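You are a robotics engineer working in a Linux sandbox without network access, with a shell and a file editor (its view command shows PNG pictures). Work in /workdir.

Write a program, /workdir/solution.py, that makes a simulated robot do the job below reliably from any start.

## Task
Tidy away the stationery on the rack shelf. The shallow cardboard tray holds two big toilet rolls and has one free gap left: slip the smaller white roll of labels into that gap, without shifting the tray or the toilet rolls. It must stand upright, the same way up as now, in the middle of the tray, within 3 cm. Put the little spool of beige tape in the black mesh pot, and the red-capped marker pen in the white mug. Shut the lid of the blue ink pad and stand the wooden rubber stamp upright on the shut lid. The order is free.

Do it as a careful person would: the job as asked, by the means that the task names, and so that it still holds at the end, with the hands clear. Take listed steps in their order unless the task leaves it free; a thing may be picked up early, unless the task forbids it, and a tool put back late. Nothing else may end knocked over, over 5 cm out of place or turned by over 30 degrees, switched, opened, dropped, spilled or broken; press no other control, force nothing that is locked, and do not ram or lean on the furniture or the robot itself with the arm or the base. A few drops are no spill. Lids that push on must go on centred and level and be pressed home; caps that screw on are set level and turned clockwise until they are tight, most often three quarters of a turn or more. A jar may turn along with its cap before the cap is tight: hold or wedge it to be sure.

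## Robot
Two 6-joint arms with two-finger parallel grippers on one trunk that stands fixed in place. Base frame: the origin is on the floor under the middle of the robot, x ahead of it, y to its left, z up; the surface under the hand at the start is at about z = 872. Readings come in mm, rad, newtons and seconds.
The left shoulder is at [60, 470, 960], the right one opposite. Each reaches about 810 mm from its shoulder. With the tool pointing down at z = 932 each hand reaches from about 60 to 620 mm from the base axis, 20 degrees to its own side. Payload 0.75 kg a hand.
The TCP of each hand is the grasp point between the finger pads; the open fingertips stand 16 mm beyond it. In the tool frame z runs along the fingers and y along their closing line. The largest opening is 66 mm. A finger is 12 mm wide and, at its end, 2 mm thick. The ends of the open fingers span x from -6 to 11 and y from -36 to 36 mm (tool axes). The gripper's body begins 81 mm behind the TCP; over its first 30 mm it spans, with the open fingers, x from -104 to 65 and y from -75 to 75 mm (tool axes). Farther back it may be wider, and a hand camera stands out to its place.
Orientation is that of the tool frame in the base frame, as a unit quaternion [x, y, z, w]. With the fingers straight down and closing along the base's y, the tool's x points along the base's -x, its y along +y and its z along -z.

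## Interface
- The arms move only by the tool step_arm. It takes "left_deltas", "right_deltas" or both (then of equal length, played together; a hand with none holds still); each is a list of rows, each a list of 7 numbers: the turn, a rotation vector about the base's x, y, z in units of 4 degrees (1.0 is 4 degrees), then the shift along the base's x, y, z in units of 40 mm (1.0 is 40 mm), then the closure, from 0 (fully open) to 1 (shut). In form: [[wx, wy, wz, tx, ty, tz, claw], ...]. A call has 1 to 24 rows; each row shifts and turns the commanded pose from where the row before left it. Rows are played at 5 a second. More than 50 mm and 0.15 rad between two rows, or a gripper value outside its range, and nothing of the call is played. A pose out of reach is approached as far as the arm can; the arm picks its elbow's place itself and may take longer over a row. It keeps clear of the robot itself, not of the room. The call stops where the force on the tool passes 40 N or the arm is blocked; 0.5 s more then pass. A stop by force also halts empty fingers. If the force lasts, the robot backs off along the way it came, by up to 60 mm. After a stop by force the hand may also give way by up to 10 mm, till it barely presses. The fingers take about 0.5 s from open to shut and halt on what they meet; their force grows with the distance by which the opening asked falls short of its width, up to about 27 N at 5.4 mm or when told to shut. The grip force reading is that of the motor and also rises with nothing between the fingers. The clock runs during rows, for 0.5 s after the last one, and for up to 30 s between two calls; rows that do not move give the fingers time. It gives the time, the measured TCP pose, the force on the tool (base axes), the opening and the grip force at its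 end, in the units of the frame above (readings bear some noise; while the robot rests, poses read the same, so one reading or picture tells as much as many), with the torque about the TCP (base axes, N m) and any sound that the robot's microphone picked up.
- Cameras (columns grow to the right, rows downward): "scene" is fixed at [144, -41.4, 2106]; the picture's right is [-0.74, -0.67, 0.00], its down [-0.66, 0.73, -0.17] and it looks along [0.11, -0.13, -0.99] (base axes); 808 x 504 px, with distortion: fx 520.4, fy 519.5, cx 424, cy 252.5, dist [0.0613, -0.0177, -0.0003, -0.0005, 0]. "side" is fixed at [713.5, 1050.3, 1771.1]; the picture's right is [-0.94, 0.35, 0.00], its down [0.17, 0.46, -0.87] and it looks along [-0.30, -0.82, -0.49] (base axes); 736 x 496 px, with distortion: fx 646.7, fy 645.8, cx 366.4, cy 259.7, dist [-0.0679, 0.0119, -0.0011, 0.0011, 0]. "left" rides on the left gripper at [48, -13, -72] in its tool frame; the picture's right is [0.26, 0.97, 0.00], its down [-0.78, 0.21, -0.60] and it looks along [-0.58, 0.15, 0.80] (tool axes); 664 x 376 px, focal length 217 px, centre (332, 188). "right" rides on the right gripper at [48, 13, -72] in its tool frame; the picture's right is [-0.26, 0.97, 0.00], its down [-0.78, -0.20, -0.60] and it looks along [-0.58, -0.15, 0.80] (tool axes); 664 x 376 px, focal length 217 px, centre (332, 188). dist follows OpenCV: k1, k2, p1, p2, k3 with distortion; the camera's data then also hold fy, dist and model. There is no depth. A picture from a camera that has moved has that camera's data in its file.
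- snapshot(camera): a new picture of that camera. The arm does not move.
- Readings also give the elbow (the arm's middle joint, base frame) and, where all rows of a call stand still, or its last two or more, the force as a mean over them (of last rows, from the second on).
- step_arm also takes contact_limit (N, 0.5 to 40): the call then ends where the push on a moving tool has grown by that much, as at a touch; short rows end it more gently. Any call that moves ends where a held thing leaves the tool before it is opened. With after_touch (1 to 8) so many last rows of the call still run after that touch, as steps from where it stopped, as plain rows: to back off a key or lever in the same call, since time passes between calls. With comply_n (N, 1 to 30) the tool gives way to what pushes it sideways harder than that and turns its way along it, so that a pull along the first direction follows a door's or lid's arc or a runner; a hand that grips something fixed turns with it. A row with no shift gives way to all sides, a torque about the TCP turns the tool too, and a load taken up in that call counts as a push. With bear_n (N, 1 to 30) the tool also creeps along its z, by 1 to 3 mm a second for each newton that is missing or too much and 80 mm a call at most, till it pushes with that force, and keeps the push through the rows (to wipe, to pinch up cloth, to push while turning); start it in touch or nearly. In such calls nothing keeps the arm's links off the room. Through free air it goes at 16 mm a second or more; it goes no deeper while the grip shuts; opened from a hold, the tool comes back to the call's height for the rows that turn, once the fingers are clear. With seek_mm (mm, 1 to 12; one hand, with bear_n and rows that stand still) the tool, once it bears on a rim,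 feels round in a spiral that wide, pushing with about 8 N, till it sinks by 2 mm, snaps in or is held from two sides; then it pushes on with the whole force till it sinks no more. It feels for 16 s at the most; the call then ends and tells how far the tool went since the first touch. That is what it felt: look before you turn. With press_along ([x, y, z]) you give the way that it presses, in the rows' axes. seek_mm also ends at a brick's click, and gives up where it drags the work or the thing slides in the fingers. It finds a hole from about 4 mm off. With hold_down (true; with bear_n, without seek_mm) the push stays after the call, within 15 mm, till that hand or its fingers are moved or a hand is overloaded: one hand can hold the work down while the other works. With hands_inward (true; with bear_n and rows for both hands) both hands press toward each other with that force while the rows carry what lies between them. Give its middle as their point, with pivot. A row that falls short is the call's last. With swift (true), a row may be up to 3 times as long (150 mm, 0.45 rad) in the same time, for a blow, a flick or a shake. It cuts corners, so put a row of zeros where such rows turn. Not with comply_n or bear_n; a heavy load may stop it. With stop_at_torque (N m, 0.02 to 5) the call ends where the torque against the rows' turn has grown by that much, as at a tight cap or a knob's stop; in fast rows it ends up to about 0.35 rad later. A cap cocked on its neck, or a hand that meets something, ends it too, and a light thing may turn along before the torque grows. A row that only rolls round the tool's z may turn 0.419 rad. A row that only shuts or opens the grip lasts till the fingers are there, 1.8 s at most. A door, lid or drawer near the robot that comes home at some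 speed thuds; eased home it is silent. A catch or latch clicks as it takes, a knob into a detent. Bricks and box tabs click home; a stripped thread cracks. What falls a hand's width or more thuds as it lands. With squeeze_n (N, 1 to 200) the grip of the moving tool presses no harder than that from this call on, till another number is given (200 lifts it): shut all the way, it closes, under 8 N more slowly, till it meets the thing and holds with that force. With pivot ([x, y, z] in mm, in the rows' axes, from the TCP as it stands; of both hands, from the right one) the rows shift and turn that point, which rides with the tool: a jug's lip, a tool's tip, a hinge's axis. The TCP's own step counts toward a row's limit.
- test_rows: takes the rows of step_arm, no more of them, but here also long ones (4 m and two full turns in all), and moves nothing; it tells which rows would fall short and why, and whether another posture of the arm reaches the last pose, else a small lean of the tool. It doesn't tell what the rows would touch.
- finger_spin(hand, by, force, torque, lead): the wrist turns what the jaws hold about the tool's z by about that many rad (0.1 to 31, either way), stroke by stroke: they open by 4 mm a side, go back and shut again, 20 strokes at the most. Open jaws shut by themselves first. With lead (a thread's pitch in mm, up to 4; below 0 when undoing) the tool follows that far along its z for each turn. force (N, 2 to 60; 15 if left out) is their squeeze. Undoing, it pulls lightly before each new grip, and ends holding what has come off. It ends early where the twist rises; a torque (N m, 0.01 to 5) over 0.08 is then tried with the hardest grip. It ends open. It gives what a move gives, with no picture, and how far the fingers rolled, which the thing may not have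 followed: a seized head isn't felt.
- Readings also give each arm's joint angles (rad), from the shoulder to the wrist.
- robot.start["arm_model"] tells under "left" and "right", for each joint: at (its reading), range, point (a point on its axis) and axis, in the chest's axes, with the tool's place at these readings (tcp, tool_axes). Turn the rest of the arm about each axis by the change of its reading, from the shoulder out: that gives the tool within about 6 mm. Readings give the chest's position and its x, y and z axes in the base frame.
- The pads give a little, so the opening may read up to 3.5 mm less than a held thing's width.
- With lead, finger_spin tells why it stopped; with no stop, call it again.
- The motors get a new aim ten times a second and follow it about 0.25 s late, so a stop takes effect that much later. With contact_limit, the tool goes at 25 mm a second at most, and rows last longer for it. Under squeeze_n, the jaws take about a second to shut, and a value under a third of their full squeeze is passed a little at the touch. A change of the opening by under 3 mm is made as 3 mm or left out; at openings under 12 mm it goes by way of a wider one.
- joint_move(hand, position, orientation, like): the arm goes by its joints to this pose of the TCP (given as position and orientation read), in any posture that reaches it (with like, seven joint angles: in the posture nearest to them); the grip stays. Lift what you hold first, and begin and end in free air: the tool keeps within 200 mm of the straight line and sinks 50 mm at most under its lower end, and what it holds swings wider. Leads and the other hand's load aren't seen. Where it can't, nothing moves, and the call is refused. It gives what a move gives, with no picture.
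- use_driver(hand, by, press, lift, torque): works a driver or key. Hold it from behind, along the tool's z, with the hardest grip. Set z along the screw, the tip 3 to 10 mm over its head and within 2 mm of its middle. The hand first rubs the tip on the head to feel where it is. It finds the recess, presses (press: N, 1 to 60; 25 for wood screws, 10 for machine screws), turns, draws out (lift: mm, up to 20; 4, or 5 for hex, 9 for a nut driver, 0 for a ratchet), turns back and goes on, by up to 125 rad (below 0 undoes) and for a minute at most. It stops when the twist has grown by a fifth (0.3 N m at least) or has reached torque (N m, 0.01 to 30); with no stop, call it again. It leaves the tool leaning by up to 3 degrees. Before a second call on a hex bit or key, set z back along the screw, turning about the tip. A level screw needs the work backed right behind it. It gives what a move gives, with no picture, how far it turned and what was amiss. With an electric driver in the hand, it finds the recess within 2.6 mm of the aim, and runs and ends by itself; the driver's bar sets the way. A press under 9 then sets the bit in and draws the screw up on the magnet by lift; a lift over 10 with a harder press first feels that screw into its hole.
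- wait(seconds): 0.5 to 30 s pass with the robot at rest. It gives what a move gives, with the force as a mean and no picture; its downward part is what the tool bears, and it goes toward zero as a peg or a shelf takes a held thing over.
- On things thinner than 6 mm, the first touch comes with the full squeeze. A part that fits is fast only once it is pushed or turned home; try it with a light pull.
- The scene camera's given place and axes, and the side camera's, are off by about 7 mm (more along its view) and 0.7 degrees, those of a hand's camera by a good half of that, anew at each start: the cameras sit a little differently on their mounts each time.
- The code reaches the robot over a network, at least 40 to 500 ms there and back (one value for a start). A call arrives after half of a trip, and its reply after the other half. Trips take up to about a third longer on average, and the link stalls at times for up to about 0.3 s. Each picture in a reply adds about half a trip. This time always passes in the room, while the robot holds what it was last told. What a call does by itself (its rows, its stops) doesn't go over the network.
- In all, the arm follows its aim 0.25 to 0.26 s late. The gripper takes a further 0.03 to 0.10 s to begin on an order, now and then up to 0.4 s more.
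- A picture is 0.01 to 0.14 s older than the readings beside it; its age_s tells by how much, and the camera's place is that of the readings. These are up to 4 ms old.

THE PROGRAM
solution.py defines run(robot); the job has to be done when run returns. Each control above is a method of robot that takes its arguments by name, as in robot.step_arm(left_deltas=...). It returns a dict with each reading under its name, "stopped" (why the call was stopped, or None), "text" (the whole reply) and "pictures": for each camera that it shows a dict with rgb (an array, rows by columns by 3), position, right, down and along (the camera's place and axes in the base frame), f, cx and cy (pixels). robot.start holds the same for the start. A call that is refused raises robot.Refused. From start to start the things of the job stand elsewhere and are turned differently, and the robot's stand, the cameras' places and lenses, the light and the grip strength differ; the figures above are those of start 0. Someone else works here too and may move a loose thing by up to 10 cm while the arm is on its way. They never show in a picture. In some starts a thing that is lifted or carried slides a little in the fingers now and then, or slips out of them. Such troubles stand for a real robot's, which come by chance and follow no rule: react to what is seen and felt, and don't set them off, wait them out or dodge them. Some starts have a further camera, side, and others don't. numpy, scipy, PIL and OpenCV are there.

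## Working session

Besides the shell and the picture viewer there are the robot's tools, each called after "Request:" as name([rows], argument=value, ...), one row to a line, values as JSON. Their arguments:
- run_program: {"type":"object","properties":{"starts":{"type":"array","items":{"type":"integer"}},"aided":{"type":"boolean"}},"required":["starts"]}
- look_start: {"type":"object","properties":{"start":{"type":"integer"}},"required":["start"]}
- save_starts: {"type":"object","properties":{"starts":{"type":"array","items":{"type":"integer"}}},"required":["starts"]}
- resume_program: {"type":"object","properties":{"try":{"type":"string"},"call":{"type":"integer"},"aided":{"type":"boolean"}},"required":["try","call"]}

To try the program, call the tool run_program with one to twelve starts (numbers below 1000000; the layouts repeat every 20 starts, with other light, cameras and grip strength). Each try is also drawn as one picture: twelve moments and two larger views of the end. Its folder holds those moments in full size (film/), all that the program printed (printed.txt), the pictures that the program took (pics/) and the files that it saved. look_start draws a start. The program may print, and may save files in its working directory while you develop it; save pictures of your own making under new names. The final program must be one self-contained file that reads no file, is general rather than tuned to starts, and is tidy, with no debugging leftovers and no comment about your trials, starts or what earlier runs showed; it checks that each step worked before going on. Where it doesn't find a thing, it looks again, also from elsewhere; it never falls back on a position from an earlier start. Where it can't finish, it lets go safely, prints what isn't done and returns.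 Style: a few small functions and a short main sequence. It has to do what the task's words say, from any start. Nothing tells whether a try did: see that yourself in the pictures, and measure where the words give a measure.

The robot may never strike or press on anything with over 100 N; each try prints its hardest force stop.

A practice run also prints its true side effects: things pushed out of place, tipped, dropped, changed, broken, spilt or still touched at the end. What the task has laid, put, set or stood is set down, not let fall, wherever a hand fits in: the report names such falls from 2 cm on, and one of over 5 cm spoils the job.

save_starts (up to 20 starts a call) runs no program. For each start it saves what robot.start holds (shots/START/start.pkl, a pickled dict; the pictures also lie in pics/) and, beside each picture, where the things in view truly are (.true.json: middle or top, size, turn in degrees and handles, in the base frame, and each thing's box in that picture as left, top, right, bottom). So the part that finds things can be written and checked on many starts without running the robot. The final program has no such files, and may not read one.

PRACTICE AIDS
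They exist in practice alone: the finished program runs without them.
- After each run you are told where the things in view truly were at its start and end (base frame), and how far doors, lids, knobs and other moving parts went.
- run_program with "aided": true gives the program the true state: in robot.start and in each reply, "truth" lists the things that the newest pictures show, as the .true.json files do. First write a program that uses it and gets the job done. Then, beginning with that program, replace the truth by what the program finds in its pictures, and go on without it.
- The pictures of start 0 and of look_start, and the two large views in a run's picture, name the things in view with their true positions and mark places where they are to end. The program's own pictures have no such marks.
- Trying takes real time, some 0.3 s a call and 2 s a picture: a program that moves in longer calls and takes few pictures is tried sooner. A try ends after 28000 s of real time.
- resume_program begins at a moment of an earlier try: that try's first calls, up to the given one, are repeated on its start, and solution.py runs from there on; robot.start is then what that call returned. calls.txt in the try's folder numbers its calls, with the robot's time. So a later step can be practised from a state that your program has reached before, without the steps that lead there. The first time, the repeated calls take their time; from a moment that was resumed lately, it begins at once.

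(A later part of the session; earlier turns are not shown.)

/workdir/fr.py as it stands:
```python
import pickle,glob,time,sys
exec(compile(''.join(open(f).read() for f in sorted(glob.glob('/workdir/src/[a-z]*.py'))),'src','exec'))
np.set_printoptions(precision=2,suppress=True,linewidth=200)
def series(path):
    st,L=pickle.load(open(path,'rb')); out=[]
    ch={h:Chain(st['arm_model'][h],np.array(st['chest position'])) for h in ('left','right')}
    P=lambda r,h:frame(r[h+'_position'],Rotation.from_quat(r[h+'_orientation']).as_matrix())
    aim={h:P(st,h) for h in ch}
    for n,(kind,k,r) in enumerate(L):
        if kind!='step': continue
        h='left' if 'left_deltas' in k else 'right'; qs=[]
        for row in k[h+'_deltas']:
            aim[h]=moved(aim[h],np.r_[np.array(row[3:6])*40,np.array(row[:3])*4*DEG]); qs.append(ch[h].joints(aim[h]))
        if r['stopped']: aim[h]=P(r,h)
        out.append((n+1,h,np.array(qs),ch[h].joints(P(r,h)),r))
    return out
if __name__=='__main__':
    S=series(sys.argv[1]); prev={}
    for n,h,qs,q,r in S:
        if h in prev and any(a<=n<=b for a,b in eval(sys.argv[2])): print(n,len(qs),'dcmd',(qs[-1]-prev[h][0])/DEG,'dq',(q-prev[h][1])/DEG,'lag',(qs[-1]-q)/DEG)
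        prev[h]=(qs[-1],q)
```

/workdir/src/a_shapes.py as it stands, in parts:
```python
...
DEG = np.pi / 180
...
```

View /workdir/my/a.png

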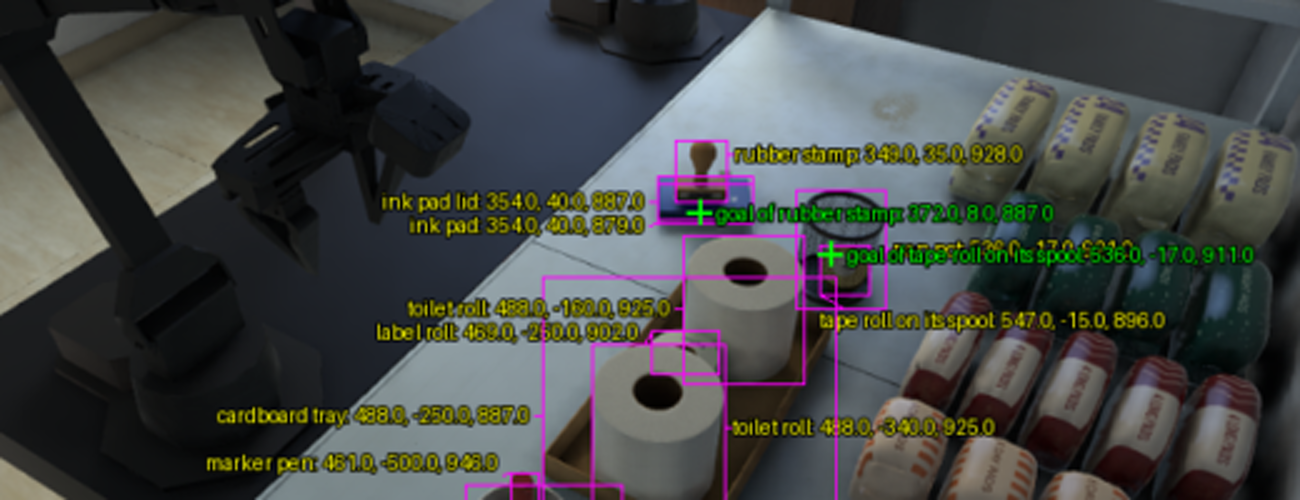

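```bash
cd /workdir && cat > fr2.py <<'EOF'
from fr import *
for path in sys.argv[1:]:
  S=series(path)
  for arm in ('right','left'):
    D=[]; prev=None; pd=None
    for n,h,qs,q,r in S:
        if h!=arm: continue
        if prev is not None and not r['stopped']:
            dc=(qs[-1]-prev[0])/DEG; dq=(q-prev[1])/DEG
            last=(qs[-2]-(qs[-3] if len(qs)>2 else prev[0]))/DEG
            if pd is not None: D.append((len(qs),dc,dq,pd.copy()))
            pd=np.where(abs(last)>.02,np.sign(last),0 if pd is None else pd)
        prev=(qs[-1],q)
    print(arm)
    for j in range(6):
        rev=np.array([(abs(dc[j]),(dc[j]-dq[j])*np.sign(dc[j])) for n,dc,dq,pd in D if n<=3 and dc[j]*pd[j]<-.3 and dq[j]*np.sign(dc[j])>.08 and abs(dc).max()<4]).reshape(-1,2)
        con=np.array([(abs(dc[j]),(dc[j]-dq[j])*np.sign(dc[j])) for n,dc,dq,pd in D if n<=3 and dc[j]*pd[j]>.02 and abs(dc).max()<4]).reshape(-1,2)
        st=np.array([dq[j]*pd[j] for n,dc,dq,pd in D if abs(dc).max()<.001])
        pc=lambda a:np.percentile(a,(10,50,90)) if len(a) else ''
        print(j,'rev',len(rev),pc(rev[:,1]),'cont',len(con),pc(con[:,1]),'still',len(st),pc(st))
EOF
python fr2.py runs/006_start9/log.pkl;  grep -v 'stops so far: [0-9]*, the hardest at [0-9]* N$' runs/006_start9/printed.txt | sed -n '121,215p' | grep -v 'toile\|mug true\|mesh  true' | cut -c1-200
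```

```text
        label true [ 469. -250.  902.] tilt 0 err [-1.8 -0.7  0.1]
[125] t=215.5 r [ 311. -491. 1084.] w66 0.8s: toil 0.62/0.6 mug 0.53/0.5 mark 0.81/0.9
        label true [ 469. -250.  902.] tilt 0 err [-1.8 -0.7  0.1]
      plan 7.0 [-1.93, -0.1, 0.04, -0.54, -0.07, 2.05]
== marker pen: right tool z [ 33.7   5.4 -94. ] q [  2.1 -29.5 154.4   5.2  34.4  -9.8] (3s)
[128] t=223.6 r [ 277. -454.  950.] w66 1.2s: toil 0.42/0.3 mug 0.48/1.0 mark 0.70/1.0
        marke true [ 312. -447.  881.] tilt 0 err [-3.4 -0.8 -0.2]
   [129] grip 36 -> 35.8 F0.1
   [133] settle x4 err [-0.7 -1.5 -2.5 -0.9  0.3  0.7] F[-0.9, -2.5, 8.1]
[134] t=231.3 r [ 277. -453.  914.] w36 0.7s: mug 0.57/0.6 mark 0.62/1.0
        marke true [ 312. -447.  881.] tilt 0 err [-3.4 -0.9 -0.3]
   [135] settle x1 err [ 0.2  0.2  0.6  0.9  0.  -1. ] F[-1.0, 1.9, 8.2]
[136] t=233.8 r [ 278. -452.  892.] w36 0.7s: mug 0.57/0.6 mark 0.58/1.0
        marke true [ 312. -447.  881.] tilt 0 err [-3.4 -0.9 -0.3]
   [137] grip 0 -> 19.0 F32.9
[139] t=237.9 r [ 280. -455.  910.] w19 0.9s: mug 0.62/0.5 !mark 0.28/0.6[ 267.4 -457.4  889.4]tilt1
        marke true [ 315. -450.  899.] tilt 2 err [-4.4 -0.3 -0.4]
[142] t=244.7 r [ 433. -573. 1071.] w19 0.9s: toil 0.75/0.4 mug 0.61/1.0 !mark 0.20/0.6[ 413.4 -571.9 1057.1]tilt21
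        marke true [ 461. -575. 1050.] tilt 21 err [-3.6  0.1 -0.1]
      plan 6.9 [-1.83, -0.11, 0.01, -3.55, 0.1, 2.0]
   [145] settle x1 err [ 0.3 -0.9  0.4 -0.1  0.3 -0.4] F[15.0, -8.7, 2.6]
[146] t=257.6 r [ 452. -509. 1096.] w19 1.3s: mark 0.48/0.6[ 456.3 -487.4 1106.4]tilt83 toil 0.66/0.4 toil 0.72/0.7 ink  0.78/1.0@100 mug 0.63/0.4 mesh 0.62/0.4 stam 0.69/1.0 !tape 0.34/1.0
        marke true [ 457. -500. 1063.] tilt 83 err [-4.  -1.   0.9]
   [150] settle x4 err [ 0.2 -0.2  1.4  0.5 -0.2 -0.2] F[13.6, -6.7, 0.3]
[151] t=264.5 r [ 454. -506. 1060.] w19 1.2s: mark 0.47/0.6[ 458.  -484.3 1070.5]tilt85 toil 0.64/0.5 toil 0.71/0.7 ink  0.78/0.9@100 mug 0.71/0.4 stam 0.68/1.0 !tape 0.40/1.0
        marke true [ 459. -497. 1027.] tilt 84 err [-3.8 -0.1  0.8]
   [155] settle x4 err [ 1.1  0.4  0.7  0.8  0.1 -0.5] F[13.8, -7.5, -2.4]
[156] t=271.4 r [ 455. -506. 1025.] w19 1.0s: mark 0.46/0.4[ 458.5 -485.  1035.8]tilt84 toil 0.70/0.7 toil 0.64/0.4 ink  0.76/0.8@100 mug 0.57/0.3 tape 0.48/1.0 stam 0.66/1.0
        marke true [ 459. -497.  993.] tilt 84 err [-3.6 -1.5  0.2]
   [160] settle x4 err [ 2.2  1.5  3.6  0.7 -0.3 -0.1] F[-3.5, 0.7, -8.1]
[161] t=277.9 r [ 456. -503. 1000.] w19 1.1s: toil 0.66/0.7 ink  0.73/0.7@100 stam 0.62/1.0 !tape 0.32/1.0
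        marke true [ 461. -494.  967.] tilt 85 err [-4.  -1.2  0.9]
   [165] settle x4 err [ 2.1  1.4  0.1  0.2 -0.3 -0.5] F[13.5, -8.9, -3.4]
   [166] grip 30 -> 30.0 F0.0
   [169] grip 66.0 -> 65.9 F0.0
[171] t=296.6 r [ 471. -520. 1038.] w66 0.8s: mug 0.60/1.0
        marke true [ 461. -500.  946.] tilt 90 err [-4.5  3.7  5.9]
[173] t=301.9 r [ 515.  -14. 1037.] w66 1.3s: toil 0.77/0.3 mesh 0.71/1.0
        marke true [ 461. -500.  946.] tilt 90 err [-4.5  3.7  5.9]
[175] t=305.8 r [ 305. -176. 1084.] w66 1.1s: toil 0.61/1.0 ink  0.70/0.5@100 labe 0.66/0.9 mug 0.73/0.5 mesh 0.64/0.4 tape 0.92/1.0 stam 0.73/0.5
        marke true [ 461. -500.  946.] tilt 90 err [-4.5  3.7  5.9]
      plan 51.1 [-0.03, 0.2, -0.17, 5.8, 5.83, 32.41]
      plan 44.8 [-0.19, 0.09, -0.06, 2.04, 7.92, 30.62]
      plan 66.5 [2.77, -0.29, -0.3, 3.1, 1.37, 2.04]
== tape spool: right tool z [ 22.   26.2 -94. ] q [ 51.6  -3.4 124.4  -0.1  38.1   2.3] (21s)
[178] t=331.7 r [ 289. -182.  982.] w66 0.9s: toil 0.47/0.3 ink  0.58/0.5@100 labe 0.51/0.5 mesh 0.56/1.0 tape 0.86/1.0 stam 0.82/0.4
        tape  true [ 292. -182.  893.] tilt 0 err [-2.7  0.  -0.2]
   [179] grip 26 -> 26.0 F0.1
   [183] settle x4 err [ 0.3 -0.3 -1.4 -0.3 -0.6  0.5] F[3.8, 2.6, 4.2]
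[184] t=339.7 r [ 290. -182.  947.] w26 0.8s: mesh 0.57/0.8 tape 0.87/1.0 stam 0.76/0.7
        tape  true [ 292. -182.  893.] tilt 0 err [-2.7  0.  -0.2]
   [188] settle x4 err [ 0.5 -1.2 -0.  -0.3 -0.2  0.5] F[-5.9, -8.5, -3.1]
[189] t=346.1 r [ 290. -182.  923.] w26 0.9s: mesh 0.59/0.8 tape 0.79/0.7 stam 0.70/0.6
        tape  true [ 293. -182.  893.] tilt 2 err [-3.7  0.  -0.2]
   [190] grip 0 -> 5.7 F33.0
[192] t=350.1 r [ 288. -181.  939.] w6 0.8s: tape 0.78/0.7[ 287.7 -182.5  886.6]tilt1 stam 0.76/1.0
        tape  true [ 291. -183.  908.] tilt 1 err [-3.1  0.7 -0.4]
[195] t=357.2 r [ 516.   52. 1035.] w6 0.7s: tape 0.67/0.7[522.   77.9 990.7]tilt32 mesh 0.58/0.9
        tape  true [ 520.   68. 1009.] tilt 32 err [-1.2 -0.6 -0.4]
      plan 42.2 [-0.13, 0.07, -0.09, 3.19, 2.29, 32.0]
   [200] settle x3 err [ 1.2 -0.2 -0.2  0.  -0.6  0.2] F[5.4, 4.5, 3.7]
[201] t=372.4 r [ 535.  -16. 1073.] w6 0.7s: tape 0.67/0.7[ 546.4   -6.2 1023.9]tilt20 mesh 0.78/0.3
        tape  true [ 543.  -11. 1044.] tilt 20 err [-1.9  0.2 -0.3]
   [205] settle x4 err [  3.2  -1.3 -12.9  -0.9  -0.4  -0.3] F[-14.5, -14.2, -7.0]
[206] t=380.1 r [ 538.  -18. 1025.] w6 0.9s: tape 0.76/0.7[546.1 -11.6 974.7]tilt14 mesh 0.69/0.5
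        tape  true [544. -15. 996.] tilt 14 err [-2.   0.2 -1. ]
setback: the tape spool has slid in the fingers
   [207] grip 65.9 -> 65.9 F0.1
   [208] grip 66.0 -> 65.9 F0.0
   [209] grip 30 -> 29.7 F0.1
   [210] grip 66.0 -> 65.7 F0.1
[212] t=389.5 r [ 510.  -16. 1066.] w66 1.6s: toil 0.71/0.4 mesh 0.64/0.9
        tape  true [547. -15. 896.] tilt 28 err [-5.2  0.4 99. ]Traceback (most recent call last):
  File "/workdir/fr2.py", line 10, in <module>
    last=(qs[-2]-(qs[-3] if len(qs)>2 else prev[0]))/DEG
          ~~^^^^
IndexError: index -2 is out of bounds for axis 0 with size 1
```

```bash
cd /workdir && ls && cat build.sh && wc -l src/* dbg_tail.py && cat src/a_shapes.py
```

```text
__pycache__
bench.py
build.sh
cal1.py
cal2.py
cal3.py
cal4.py
dbg_tail.py
dev.py
fr.py
fr2.py
my
off.py
pics
probe_head.py
runs
shots
solution.py
src
start0
t1.py
t2.py
t3.py
t4.py
t5.py
t6.py
t7.py
t8.py
t9.py
tr.py
#!/bin/bash
# build.sh -> final solution.py ; build.sh dbg -> with the development tail
cd /workdir
cat src/[a-z]*.py > solution.py
[ "$1" = dbg ] && cat dbg_tail.py >> solution.py
python -m py_compile solution.py && wc -l solution.py
  234 src/a_shapes.py
  137 src/b1_vision.py
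   32 src/b2_filter.py
   62 src/c_arm_model.py
  128 src/d_arm.py
  178 src/e_world.py
  148 src/f_handling.py
  163 src/g_job.py
   71 dbg_tail.py
 1153 total
"""Tidy the stationery on the rack shelf.

Each thing is a small 3-D model whose outlines are fitted to the hand cameras' pictures. One Kalman
filter holds the places of the things and the errors of the arms, so moves are planned in true
coordinates. Lengths are in mm, poses are 4 x 4 matrices.
"""
from itertools import product

import cv2
import numpy as np
from scipy.linalg import block_diag
from scipy.optimize import differential_evolution
from scipy.spatial import ConvexHull
from scipy.spatial.transform import Rotation

SHELF = 872.0
WORK_AREA = np.array([(160, -760), (735, 330)])
UP = np.array([0.0, 0.0, 1.0])
DEG = np.pi / 180


# ---------------------------------------------------------------- geometry

def spin(vector):
    return cv2.Rodrigues(np.asarray(vector, float))[0]


def about_y(angle):
    return spin((0, angle, 0))


def about_z(angle):
    return spin((0, 0, angle))


def frame(position=(0, 0, 0), axes=np.eye(3)):
    pose = np.eye(4)
    pose[:3, :3], pose[:3, 3] = axes, position
    return pose


def placed(pose, points):
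    return np.asarray(points, float) @ pose[:3, :3].T + pose[:3, 3]


def shifted(pose, shift):
    return frame(pose[:3, 3] + shift, pose[:3, :3])


def between(start, goal):
    """Shift and rotation vector that lead from one pose to the other."""
    turn = Rotation.from_matrix(goal[:3, :3] @ start[:3, :3].T).as_rotvec()
    return np.r_[goal[:3, 3] - start[:3, 3], turn]


def moved(pose, twist):
    return frame(pose[:3, 3] + twist[:3], spin(twist[3:]) @ pose[:3, :3])


def unit(vector):
    return vector / (np.linalg.norm(vector, axis=-1, keepdims=True) + 1e-9)


def box(xs, ys, zs):
    """All combinations of the coordinates: the corners of a box, or a grid."""
    return np.array(list(product(xs, ys, zs)), float)


def lathe(*rings, count=40):
    """Corners of a round body given as (radius, height) rings."""
    angles = np.arange(count) * 2 * np.pi / count
    return np.array([(r * np.cos(a), r * np.sin(a), z) for r, z in rings for a in angles])


def disc(radius, top):
    return lathe((radius, top - 0.2), (radius, top))


def rod(radius, start, end):
    """Corners of a round rod that lies on the shelf along x."""
    return lathe((radius, start), (radius, end), count=20)[:, ::-1] + (0, 0, PEN_AXIS)


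def skin(hulls, spacing):
    """Points all over the surfaces of convex bodies."""
    weights = np.array([(i, j, 14 - i - j) for i in range(15) for j in range(15 - i)]) / 14
    points = np.vstack([*hulls, *((weights @ c[ConvexHull(c).simplices]).reshape(-1, 3) for c in hulls)])
    return points[np.unique(points // spacing, axis=0, return_index=True)[1]]


# ---------------------------------------------------------------- models

def tint(rgb):
    """Log brightness, yellowness and redness; their differences hardly depend on the light."""
    mix = np.float32([[0.13, 0.5, 1.0], [0.13, 0.5, -1.0], [0.13, -1.0, 0.0]])
    return np.log(np.asarray(rgb, np.float32) + 20) @ mix


STEEL, PAPER, GREY, BLACK = (110, 120, 127), (170, 173, 171), (94, 96, 93), (46, 47, 50)
CORE, CARD, WOOD, BEIGE = (45, 37, 27), (83, 69, 51), (120, 101, 80), (149, 140, 104)
RED, BLUE, INK = (131, 61, 61), (27, 37, 73), (24, 25, 28)
PEN_AXIS = 8.75
LID_ANGLES = (0, 8, 20, 35, 50, 65, 80, 100, 115, 130)


class Part:
    """A convex piece of a thing. A clear part hides nothing; an unlined one shows no outline of its own."""

    def __init__(self, corners, colour, clear=False, lined=True):
        self.corners, self.tint, self.clear, self.lined = corners, tint(colour), clear, lined
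        self.planes = np.unique(ConvexHull(corners).equations.round(4), axis=0)
        self.centre = corners.mean(0)
        self.reach = np.linalg.norm(corners - self.centre, axis=1).max()

    def depth(self, eye, rays):
        """How far along each ray the part is met; infinite for a miss."""
        depths, aim = np.full(len(rays), np.inf), self.centre - eye
        close = (rays @ aim) ** 2 > (aim @ aim - self.reach ** 2) * np.einsum('ij,ij->i', rays, rays)
        if close.any():
            slope = self.planes[:, :3] @ rays[close].T + 1e-9
            crossing = -(self.planes[:, :3] @ eye + self.planes[:, 3])[:, None] / slope
            near = np.where(slope < 0, crossing, 0).max(0)
            depths[close] = np.where(near < np.where(slope > 0, crossing, np.inf).min(0), near, np.inf)
        return depths


class Thing:
    """A rigid model with its origin on the shelf.

    `clarity` is the support that a picture of it usually gives. A thing that is not round has `yaws` to try,
    and its first part's colour at the height `key`. `solids` and `hollow` tell where a hand cannot go."""

    def __init__(self, name, parts, clarity=0.8, yaws=(0,), key=None, solids=None, hollow=None):
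        self.name, self.parts, self.clarity, self.yaws, self.key = name, parts, clarity, yaws, key
        self.solids, self.hollow, self.forms = solids, hollow, [parts]
        self.base = self.slot = self.holder = None
        self.missing = self.stowed = False

    def hulls(self):
        return [part.corners for part in self.solids or self.parts]

    def distance(self, points):
        """Distance of points, given in the thing's frame, from its material."""
        gaps = np.min([(p.planes[:, :3] @ points.T + p.planes[:, 3:]).max(0) for p in self.solids or self.parts], 0)
        if self.hollow:
            radius, floor = self.hollow
            gaps = np.maximum(gaps, np.minimum(radius - np.hypot(*points[:, :2].T), points[:, 2] - floor))
        return gaps


def toilet_roll():
    body = Part(lathe((56, 4), (56, 100), (55.4, 101.8)), PAPER)
    floor = Part(lathe((88, 0), (88, 4), count=12), CARD, lined=False)
    return Thing('toilet roll', [body, Part(disc(20.3, 102), CORE), floor], 0.68, solids=[body])


def label_roll():
    return Thing('label roll', [Part(lathe((33.2, 0), (33.2, 51.8)), PAPER), Part(disc(11.6, 52), CORE)], 0.75)


def tape_spool():
    return Thing('tape spool', [Part(lathe((25, 11), (25, 30.6)), BEIGE), Part(disc(12.9, 31), PAPER),
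                                Part(lathe((3.9, 0), (3.9, 42), count=12), PAPER)], 0.82)


def pen_pot():
    foot, rim = Part(lathe((39.6, 0), (39.6, 9)), BLACK), Part(lathe((40.1, 91.5), (40.1, 98)), BLACK, clear=True)
    return Thing('mesh pot', [foot, rim], 0.62, solids=[Part(lathe((40, 0), (40, 98)), BLACK)], hollow=(37.5, 5))


def mug():
    body = Part(lathe((35, 0), (38, 6), (39.4, 94.8)), PAPER)
    any_handle = Part(lathe((50, 20), (77, 45), (77, 70), (60, 86), count=16), PAPER)
    return Thing('mug', [body, Part(disc(35.7, 95), GREY)], 0.52, solids=[body, any_handle], hollow=(34.5, 10))


def marker_pen():
    """The origin is under the middle of the cap, and x points to the tail."""
    parts = [Part(rod(8.6, -23, 24.4), RED), Part(rod(8.25, 24.4, 103.4), PAPER), Part(rod(8, 103.4, 110.6), RED)]
    return Thing('marker pen', parts, yaws=range(0, 360, 5), key=PEN_AXIS)


def rubber_stamp():
    block = np.vstack([box((-30.2, 30.2), (-14.3, 14.3), (3, 15.5)), box((-29, 29), (-13, 13), [17])])
    knob = lathe((7.6, 38), (13, 51), (15.2, 57), (15.5, 62), (14.5, 67.5), (11, 72.5), (4.6, 76.8), count=20)
    neck = lathe((7, 17), (7.6, 38), count=12)
    return Thing('stamp', [Part(c, WOOD) for c in (block, knob, neck)], yaws=range(0, 180, 15), key=62)


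def lid_frame(angle):
    """The ink pad's hinge runs along x; the shut lid points from it along -y."""
    return frame((0, 36, 9), spin((-angle * DEG, 0, 0)))


def ink_pad_parts(angle):
    return [Part(box((-54.5, 54.5), (-36, 36), (0, 8.5)), BLUE),
            Part(placed(lid_frame(angle), box((-54.5, 54.5), (-71.7, 0.5), (0, 6))), BLUE)]


def ink_pad():
    forms = [ink_pad_parts(angle) for angle in LID_ANGLES]
    pad = Thing('ink pad', forms[LID_ANGLES.index(100)], yaws=range(0, 360, 8), key=9)
    pad.forms = forms
    return pad


def cardboard_tray():
    walls = [box(xs, ys, (0, 30)) for xs, ys in (((-150, 150), (-80, -77)), ((-150, 150), (77, 80)),
                                                 ((-150, -147), (-80, 80)), ((147, 150), (-80, 80)))]
    return Thing('tray', [Part(c, CARD) for c in walls + [box((-150, 150), (-80, 80), (0, 4))]])


def rack():
    """The goods at the back of the shelf and the rack's sides."""
    zones = (((635, 900), (-400, 500), (0, 108)), ((550, 900), (130, 500), (0, 108)),
             ((100, 900), (-900, -765), (0, 400)), ((100, 900), (535, 700), (0, 400)))
    return Thing('rack', [Part(box(*zone), STEEL) for zone in zones])


def finger_hulls(opening):
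    """The tips, shafts and roots of the two fingers, in the tool frame."""
    sections = [(16, (0.4, 10.2), (-0.45, 1.15)), (-6, (-7.4, 14.7), (1.7, 10.6)), (-27, (-20, 20), (3.5, 21)),
                (-42, (-27, 29), (4.5, 25)), (-60, (-20, 24), (5.5, 27))]
    return [np.vstack([box(xs, side * (opening / 2 + np.array(ys)), [z]) for z, xs, ys in sections[a:b]])
            for a, b in ((0, 2), (1, 3), (2, 5)) for side in (-1, 1)]


def gripper_skin(opening):
    """Points on the fingers, their carriage and rail, the motor, the cameras and the wrist."""
    carriage = box((-20, 20), (-opening / 2 - 26, opening / 2 + 26), (-82, -60))
    body = [box((-37, 29), (-75, 75), (-96, -70)), box((-113, 12), (-28, 28), (-130, -90)),
            box((40, 61), (-21, 21), (-92, -71))]
    wrist = box((-42, 42), (-42, 42), (-240, -127))
    return np.vstack([skin(finger_hulls(opening), 6), skin([carriage, *body], 12), skin([wrist], 25)])
```

```bash
cd /workdir && cat src/b1_vision.py src/b2_filter.py src/c_arm_model.py
```

```text
# ---------------------------------------------------------------- pictures

class View:
    """A hand camera's picture. All points and poses given to it are in the camera's frame."""

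    def __init__(self, picture):
        tints = cv2.GaussianBlur(tint(picture['rgb']), (0, 0), 0.7)
        self.image = np.dstack([tints, np.ones_like(tints[..., 0])])
        self.focal, self.centre = picture['f'], np.array([picture['cx'], picture['cy']]) - 0.5

    def pixels(self, points):
        return points[..., :2] / np.maximum(points[..., 2:], 3) * self.focal + self.centre

    def rays(self, pixels):
        return np.c_[(pixels - self.centre) / self.focal, np.ones(len(pixels))]

    def cover(self, hulls):
        free = np.ones(self.image.shape[:2], np.uint8)
        for corners in hulls:
            cv2.fillConvexPoly(free, cv2.convexHull(self.pixels(corners).astype(np.int32)), 0)
        self.image[..., 3] = cv2.erode(free, np.ones((5, 5)))

    def at(self, pixels):
        """The tints at these pixels, and whether they are in free view."""
        values = cv2.remap(self.image, pixels.astype(np.float32), None, cv2.INTER_LINEAR)
        return values[..., :3], values[..., 3] > 0.99

    def contrast(self, pixels, normals, width):
        (inside, free), (outside, also_free) = self.at(pixels - width * normals), self.at(pixels + width * normals)
        return inside - outside, free & also_free

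    def area(self, corners, colour):
        """How many square mm of a colour show within the outline of a convex body."""
        region = np.zeros(self.image.shape[:2], np.uint8)
        cv2.fillConvexPoly(region, cv2.convexHull(self.pixels(corners).astype(np.int32)), 1)
        hues = self.image[region * self.image[..., 3] > 0][:, 1:3] - tint(STEEL)[1:]
        count = np.sum(likeness(hues, (tint(colour) - tint(STEEL))[1:]) > 0.85)
        return count * (corners[:, 2].mean() / self.focal) ** 2


def likeness(seen, expected):
    """1 for equal contrasts, 0 for unrelated ones, -1 for opposite ones."""
    size = np.einsum('...i,...i', seen, seen) + np.einsum('...i,...i', expected, expected)
    return 2 * np.einsum('...i,...i', seen, expected) / (size + 0.001)


def first_hits(rays, scene):
    """The depth and the tint of the first opaque part on each ray."""
    nearest, tints = np.full(len(rays), np.inf), np.tile(tint(STEEL), (len(rays), 1))
    for thing, pose in scene:
        eye, local = -pose[:3, 3] @ pose[:3, :3], rays @ pose[:3, :3]
        for part in thing.parts:
            if not part.clear:
                depth = part.depth(eye, local)
                tints[depth < nearest] = part.tint
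                nearest = np.minimum(nearest, depth)
    return nearest, tints


def silhouette(view, corners, spacing=3.0):
    """Points along the outline of a convex body, and the outline's outward normals in the picture."""
    order = cv2.convexHull(view.pixels(corners).astype(np.float32), returnPoints=False).ravel()
    ring = corners[np.r_[order, order[0]]]
    lengths = np.r_[0, np.cumsum(np.linalg.norm(np.diff(ring, axis=0), axis=1))]
    stations = np.arange(spacing / 2, lengths[-1], spacing)
    points = np.stack([np.interp(stations, lengths, column) for column in ring.T], 1)
    along = unit(np.diff(view.pixels(ring), axis=0))[np.searchsorted(lengths, stations) - 1]
    return points, along[:, ::-1] * (1, -1)


class Outline:
    """The edges that a thing would show at a pose, among other things."""

    def __init__(self, view, thing, pose, others=()):
        parts = [part for part in thing.parts if part.lined]
        pieces = [silhouette(view, placed(pose, part.corners)) for part in parts]
        points, normals = (np.vstack(column) for column in zip(*pieces))
        tints = np.repeat([part.tint for part in parts], [len(p) for p, _ in pieces], 0)
        outside = view.rays(view.pixels(points) + 0.8 * normals)
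        depth, behind = first_hits(outside, [(thing, pose)])
        own = (depth > points[:, 2] - 3) & (np.abs(tints - behind).sum(1) > 0.03)
        self.size = max(own.sum(), 1)
        depth, behind = first_hits(outside[own], [(thing, pose), *others])
        shown = (depth > points[own, 2] - 3) & (points[own, 2] > 15)
        self.view, self.points, self.normals = view, points[own][shown], normals[own][shown]
        self.contrasts = (tints[own] - behind)[shown]

    def support(self, shifts=np.zeros((1, 3)), width=2.0):
        """For each shift: how well the picture bears the outline out, and the share of it in view."""
        if not len(self.points):
            return np.zeros((2, len(shifts)))
        seen, free = self.view.contrast(self.view.pixels(self.points + shifts[:, None]), self.normals, width)
        count, match = free.sum(1), likeness(seen, self.contrasts)
        return (match * np.abs(match) * free).sum(1) / (count + 0.05 * self.size), count / self.size

    def offsets(self, reach):
        """How many pixels along its normal each point's edge lies, and how far that can be trusted."""
        steps = np.arange(-reach - 1, reach + 1.1, 0.5)
        normals = self.normals[:, None]
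        pixels = self.view.pixels(self.points)[:, None] + steps[:, None] * normals
        slope = np.linalg.norm(self.view.contrast(pixels, normals, 0.7)[0] * (2, 1, 1), axis=2)
        seen, free = self.view.contrast(pixels, normals, 1.8)
        before, here, after = slope[:, :-2], slope[:, 1:-1], slope[:, 2:]
        quality = (likeness(seen, self.contrasts[:, None]).clip(0) + 0.3) * np.minimum(slope / 0.12, 1) * free
        quality = quality[:, 1:-1] * (here >= before) * (here > after)
        best = np.arange(len(quality)), np.argmax(quality * np.exp(-0.5 * (steps[1:-1] / reach) ** 2), 1)
        fine = 0.25 * (before - after)[best] / np.minimum((before - 2 * here + after)[best], -1e-6)
        return steps[1:-1][best[1]] + np.clip(fine, -0.5, 0.5), quality[best] / 1.3

    def gradients(self, origin):
        """Pixels that each point moves along its normal for a twist of the thing about `origin`."""
        depth = self.points[:, 2:]
        slant = -(self.normals * self.points[:, :2]).sum(1, keepdims=True) / depth
        by_shift = np.c_[self.normals, slant] * self.view.focal / depth
        return np.c_[by_shift, np.cross(self.points - origin, by_shift)]


def fit_outline(view, thing, pose, spread, others, start):
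    """Fit a thing's pose, expected at `pose` with covariance `spread`, from `start` on.

    Returns the twist from `pose` to the fit and the information that the picture gives about it."""
    twist, information = between(pose, start), np.zeros((6, 6))
    for reach in (7, 5, 3, 2, 2):
        now = moved(pose, twist)
        outline = Outline(view, thing, now, others)
        if len(outline.points) < 8:
            break
        (offsets, trust), gradients = outline.offsets(reach), outline.gradients(now[:3, 3])
        offsets = offsets + gradients @ twist
        noise = np.hypot(1.2, 0.8 * view.focal / outline.points[:, 2])
        for scale in (1, 0.5, 0.3):
            weights = trust / noise ** 2 / (1 + ((offsets - gradients @ twist) / (scale * reach)) ** 2)
            information = gradients.T @ (gradients * weights[:, None])
            twist = np.linalg.solve(np.eye(6) + spread @ information, spread @ gradients.T @ (weights * offsets))
    return twist, information


class Filter:
    """Kalman filter over slots of six numbers."""

    def __init__(self):
        self.mean, self.cov = np.zeros(0), np.zeros((0, 0))

    def add(self, cov):
        self.mean, self.cov = np.r_[self.mean, np.zeros(6)], block_diag(self.cov, cov)
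        return slice(len(self.mean) - 6, len(self.mean))

    def fade(self, slot, keep, sigma):
        """Keep a share of what is known about a slot, whose spread is otherwise `sigma`."""
        self.mean[slot] *= keep
        self.cov[slot] *= keep
        self.cov[:, slot] *= keep
        self.cov[slot, slot] += np.diag((1 - keep ** 2) * np.square(sigma))

    def jacobian(self, pose_of, slots):
        base, matrix = pose_of(), np.zeros((6, len(self.mean)))
        for i in np.r_[slots]:
            self.mean[i] += 1e-4
            matrix[:, i] = between(base, pose_of()) / 1e-4
            self.mean[i] -= 1e-4
        return matrix

    def update(self, jacobian, spread, twist, information):
        gain = self.cov @ jacobian.T
        self.mean += gain @ np.linalg.solve(spread, twist)
        self.cov -= gain @ np.linalg.solve(np.eye(6) + information @ spread, information) @ gain.T
        self.cov = (self.cov + self.cov.T) / 2


# ---------------------------------------------------------------- arms

class Setback(Exception):
    """A step went wrong and has to be tried again."""


def tool_axes(heading, tilt=0.0, roll=0.0):
    """The fingers point down, tilted toward the heading."""
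    return about_z(heading) @ about_y(np.pi - tilt) @ about_z(roll)


def camera_pose(picture):
    axes = np.array([picture['right'], picture['down'], picture['along']]).T
    return frame(picture['position'], Rotation.from_matrix(axes).as_matrix())


class Chain:
    """Kinematics of one arm: waist, shoulder, elbow and a wrist of roll, pitch and roll."""

    RANGE = np.array([(-2.0, -1.6, 0.3, -2.6, 0.35, -2.92), (2.0, 1.17, 3.0, 2.6, 2.12, 2.92)])
    BEND = np.array([0, 0.196, -0.196, 0, 0, 0])

    def __init__(self, model, chest):
        shoulder, elbow, wrist, tcp = np.array([model['point'][i] for i in (1, 3, 5)] + [model['tcp']])
        self.shoulder = shoulder + chest
        self.upper, self.fore, self.hand = np.linalg.norm([elbow - shoulder, wrist - elbow, tcp - wrist], axis=1)

    def pose(self, joints):
        waist, shoulder, elbow, roll, pitch, twist = joints + self.BEND
        upper = about_z(waist) @ about_y(shoulder)
        fore = upper @ about_y(elbow)
        tool = fore @ about_z(roll) @ about_y(pitch) @ about_z(twist)
        return frame(self.shoulder + self.upper * upper[:, 2] + self.fore * fore[:, 2] + self.hand * tool[:, 2], tool)

    def to_wrist(self, pose):
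        return pose[:3, 3] - self.hand * pose[:3, 2] - self.shoulder

    def joints(self, pose):
        """The elbow-up joint angles for a pose; out of reach, the elbow is straight."""
        x, y, z = self.to_wrist(pose)
        cosine = (x * x + y * y + z * z - self.upper ** 2 - self.fore ** 2) / (2 * self.upper * self.fore)
        waist, elbow = np.arctan2(y, x), np.arccos(min(cosine, 1))
        shoulder = np.arctan2(np.hypot(x, y), z) - np.arctan2(self.fore * np.sin(elbow),
                                                              self.upper + self.fore * np.cos(elbow))
        wrist = (about_z(waist) @ about_y(shoulder + elbow)).T @ pose[:3, :3]
        return np.array([waist, shoulder, elbow, np.arctan2(wrist[1, 2], wrist[0, 2]),
                         np.arccos(np.clip(wrist[2, 2], -1, 1)), np.arctan2(wrist[2, 1], -wrist[2, 0])]) - self.BEND

    def overreach(self, pose):
        return np.linalg.norm(self.to_wrist(pose)) - (self.upper + self.fore - 9)

    def within_reach(self, pose):
        """The pose, leaned outward about the TCP as far as it takes to reach it."""
        for _ in range(6):
            if self.overreach(pose) < 0.2:
                break
            lever = np.cross(pose[:3, 2], unit(self.to_wrist(pose)))
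            angle = min(self.overreach(pose) / (self.hand * np.linalg.norm(lever) + 1), 0.3)
            pose = moved(pose, np.r_[0, 0, 0, angle * unit(lever)])
        return pose
```

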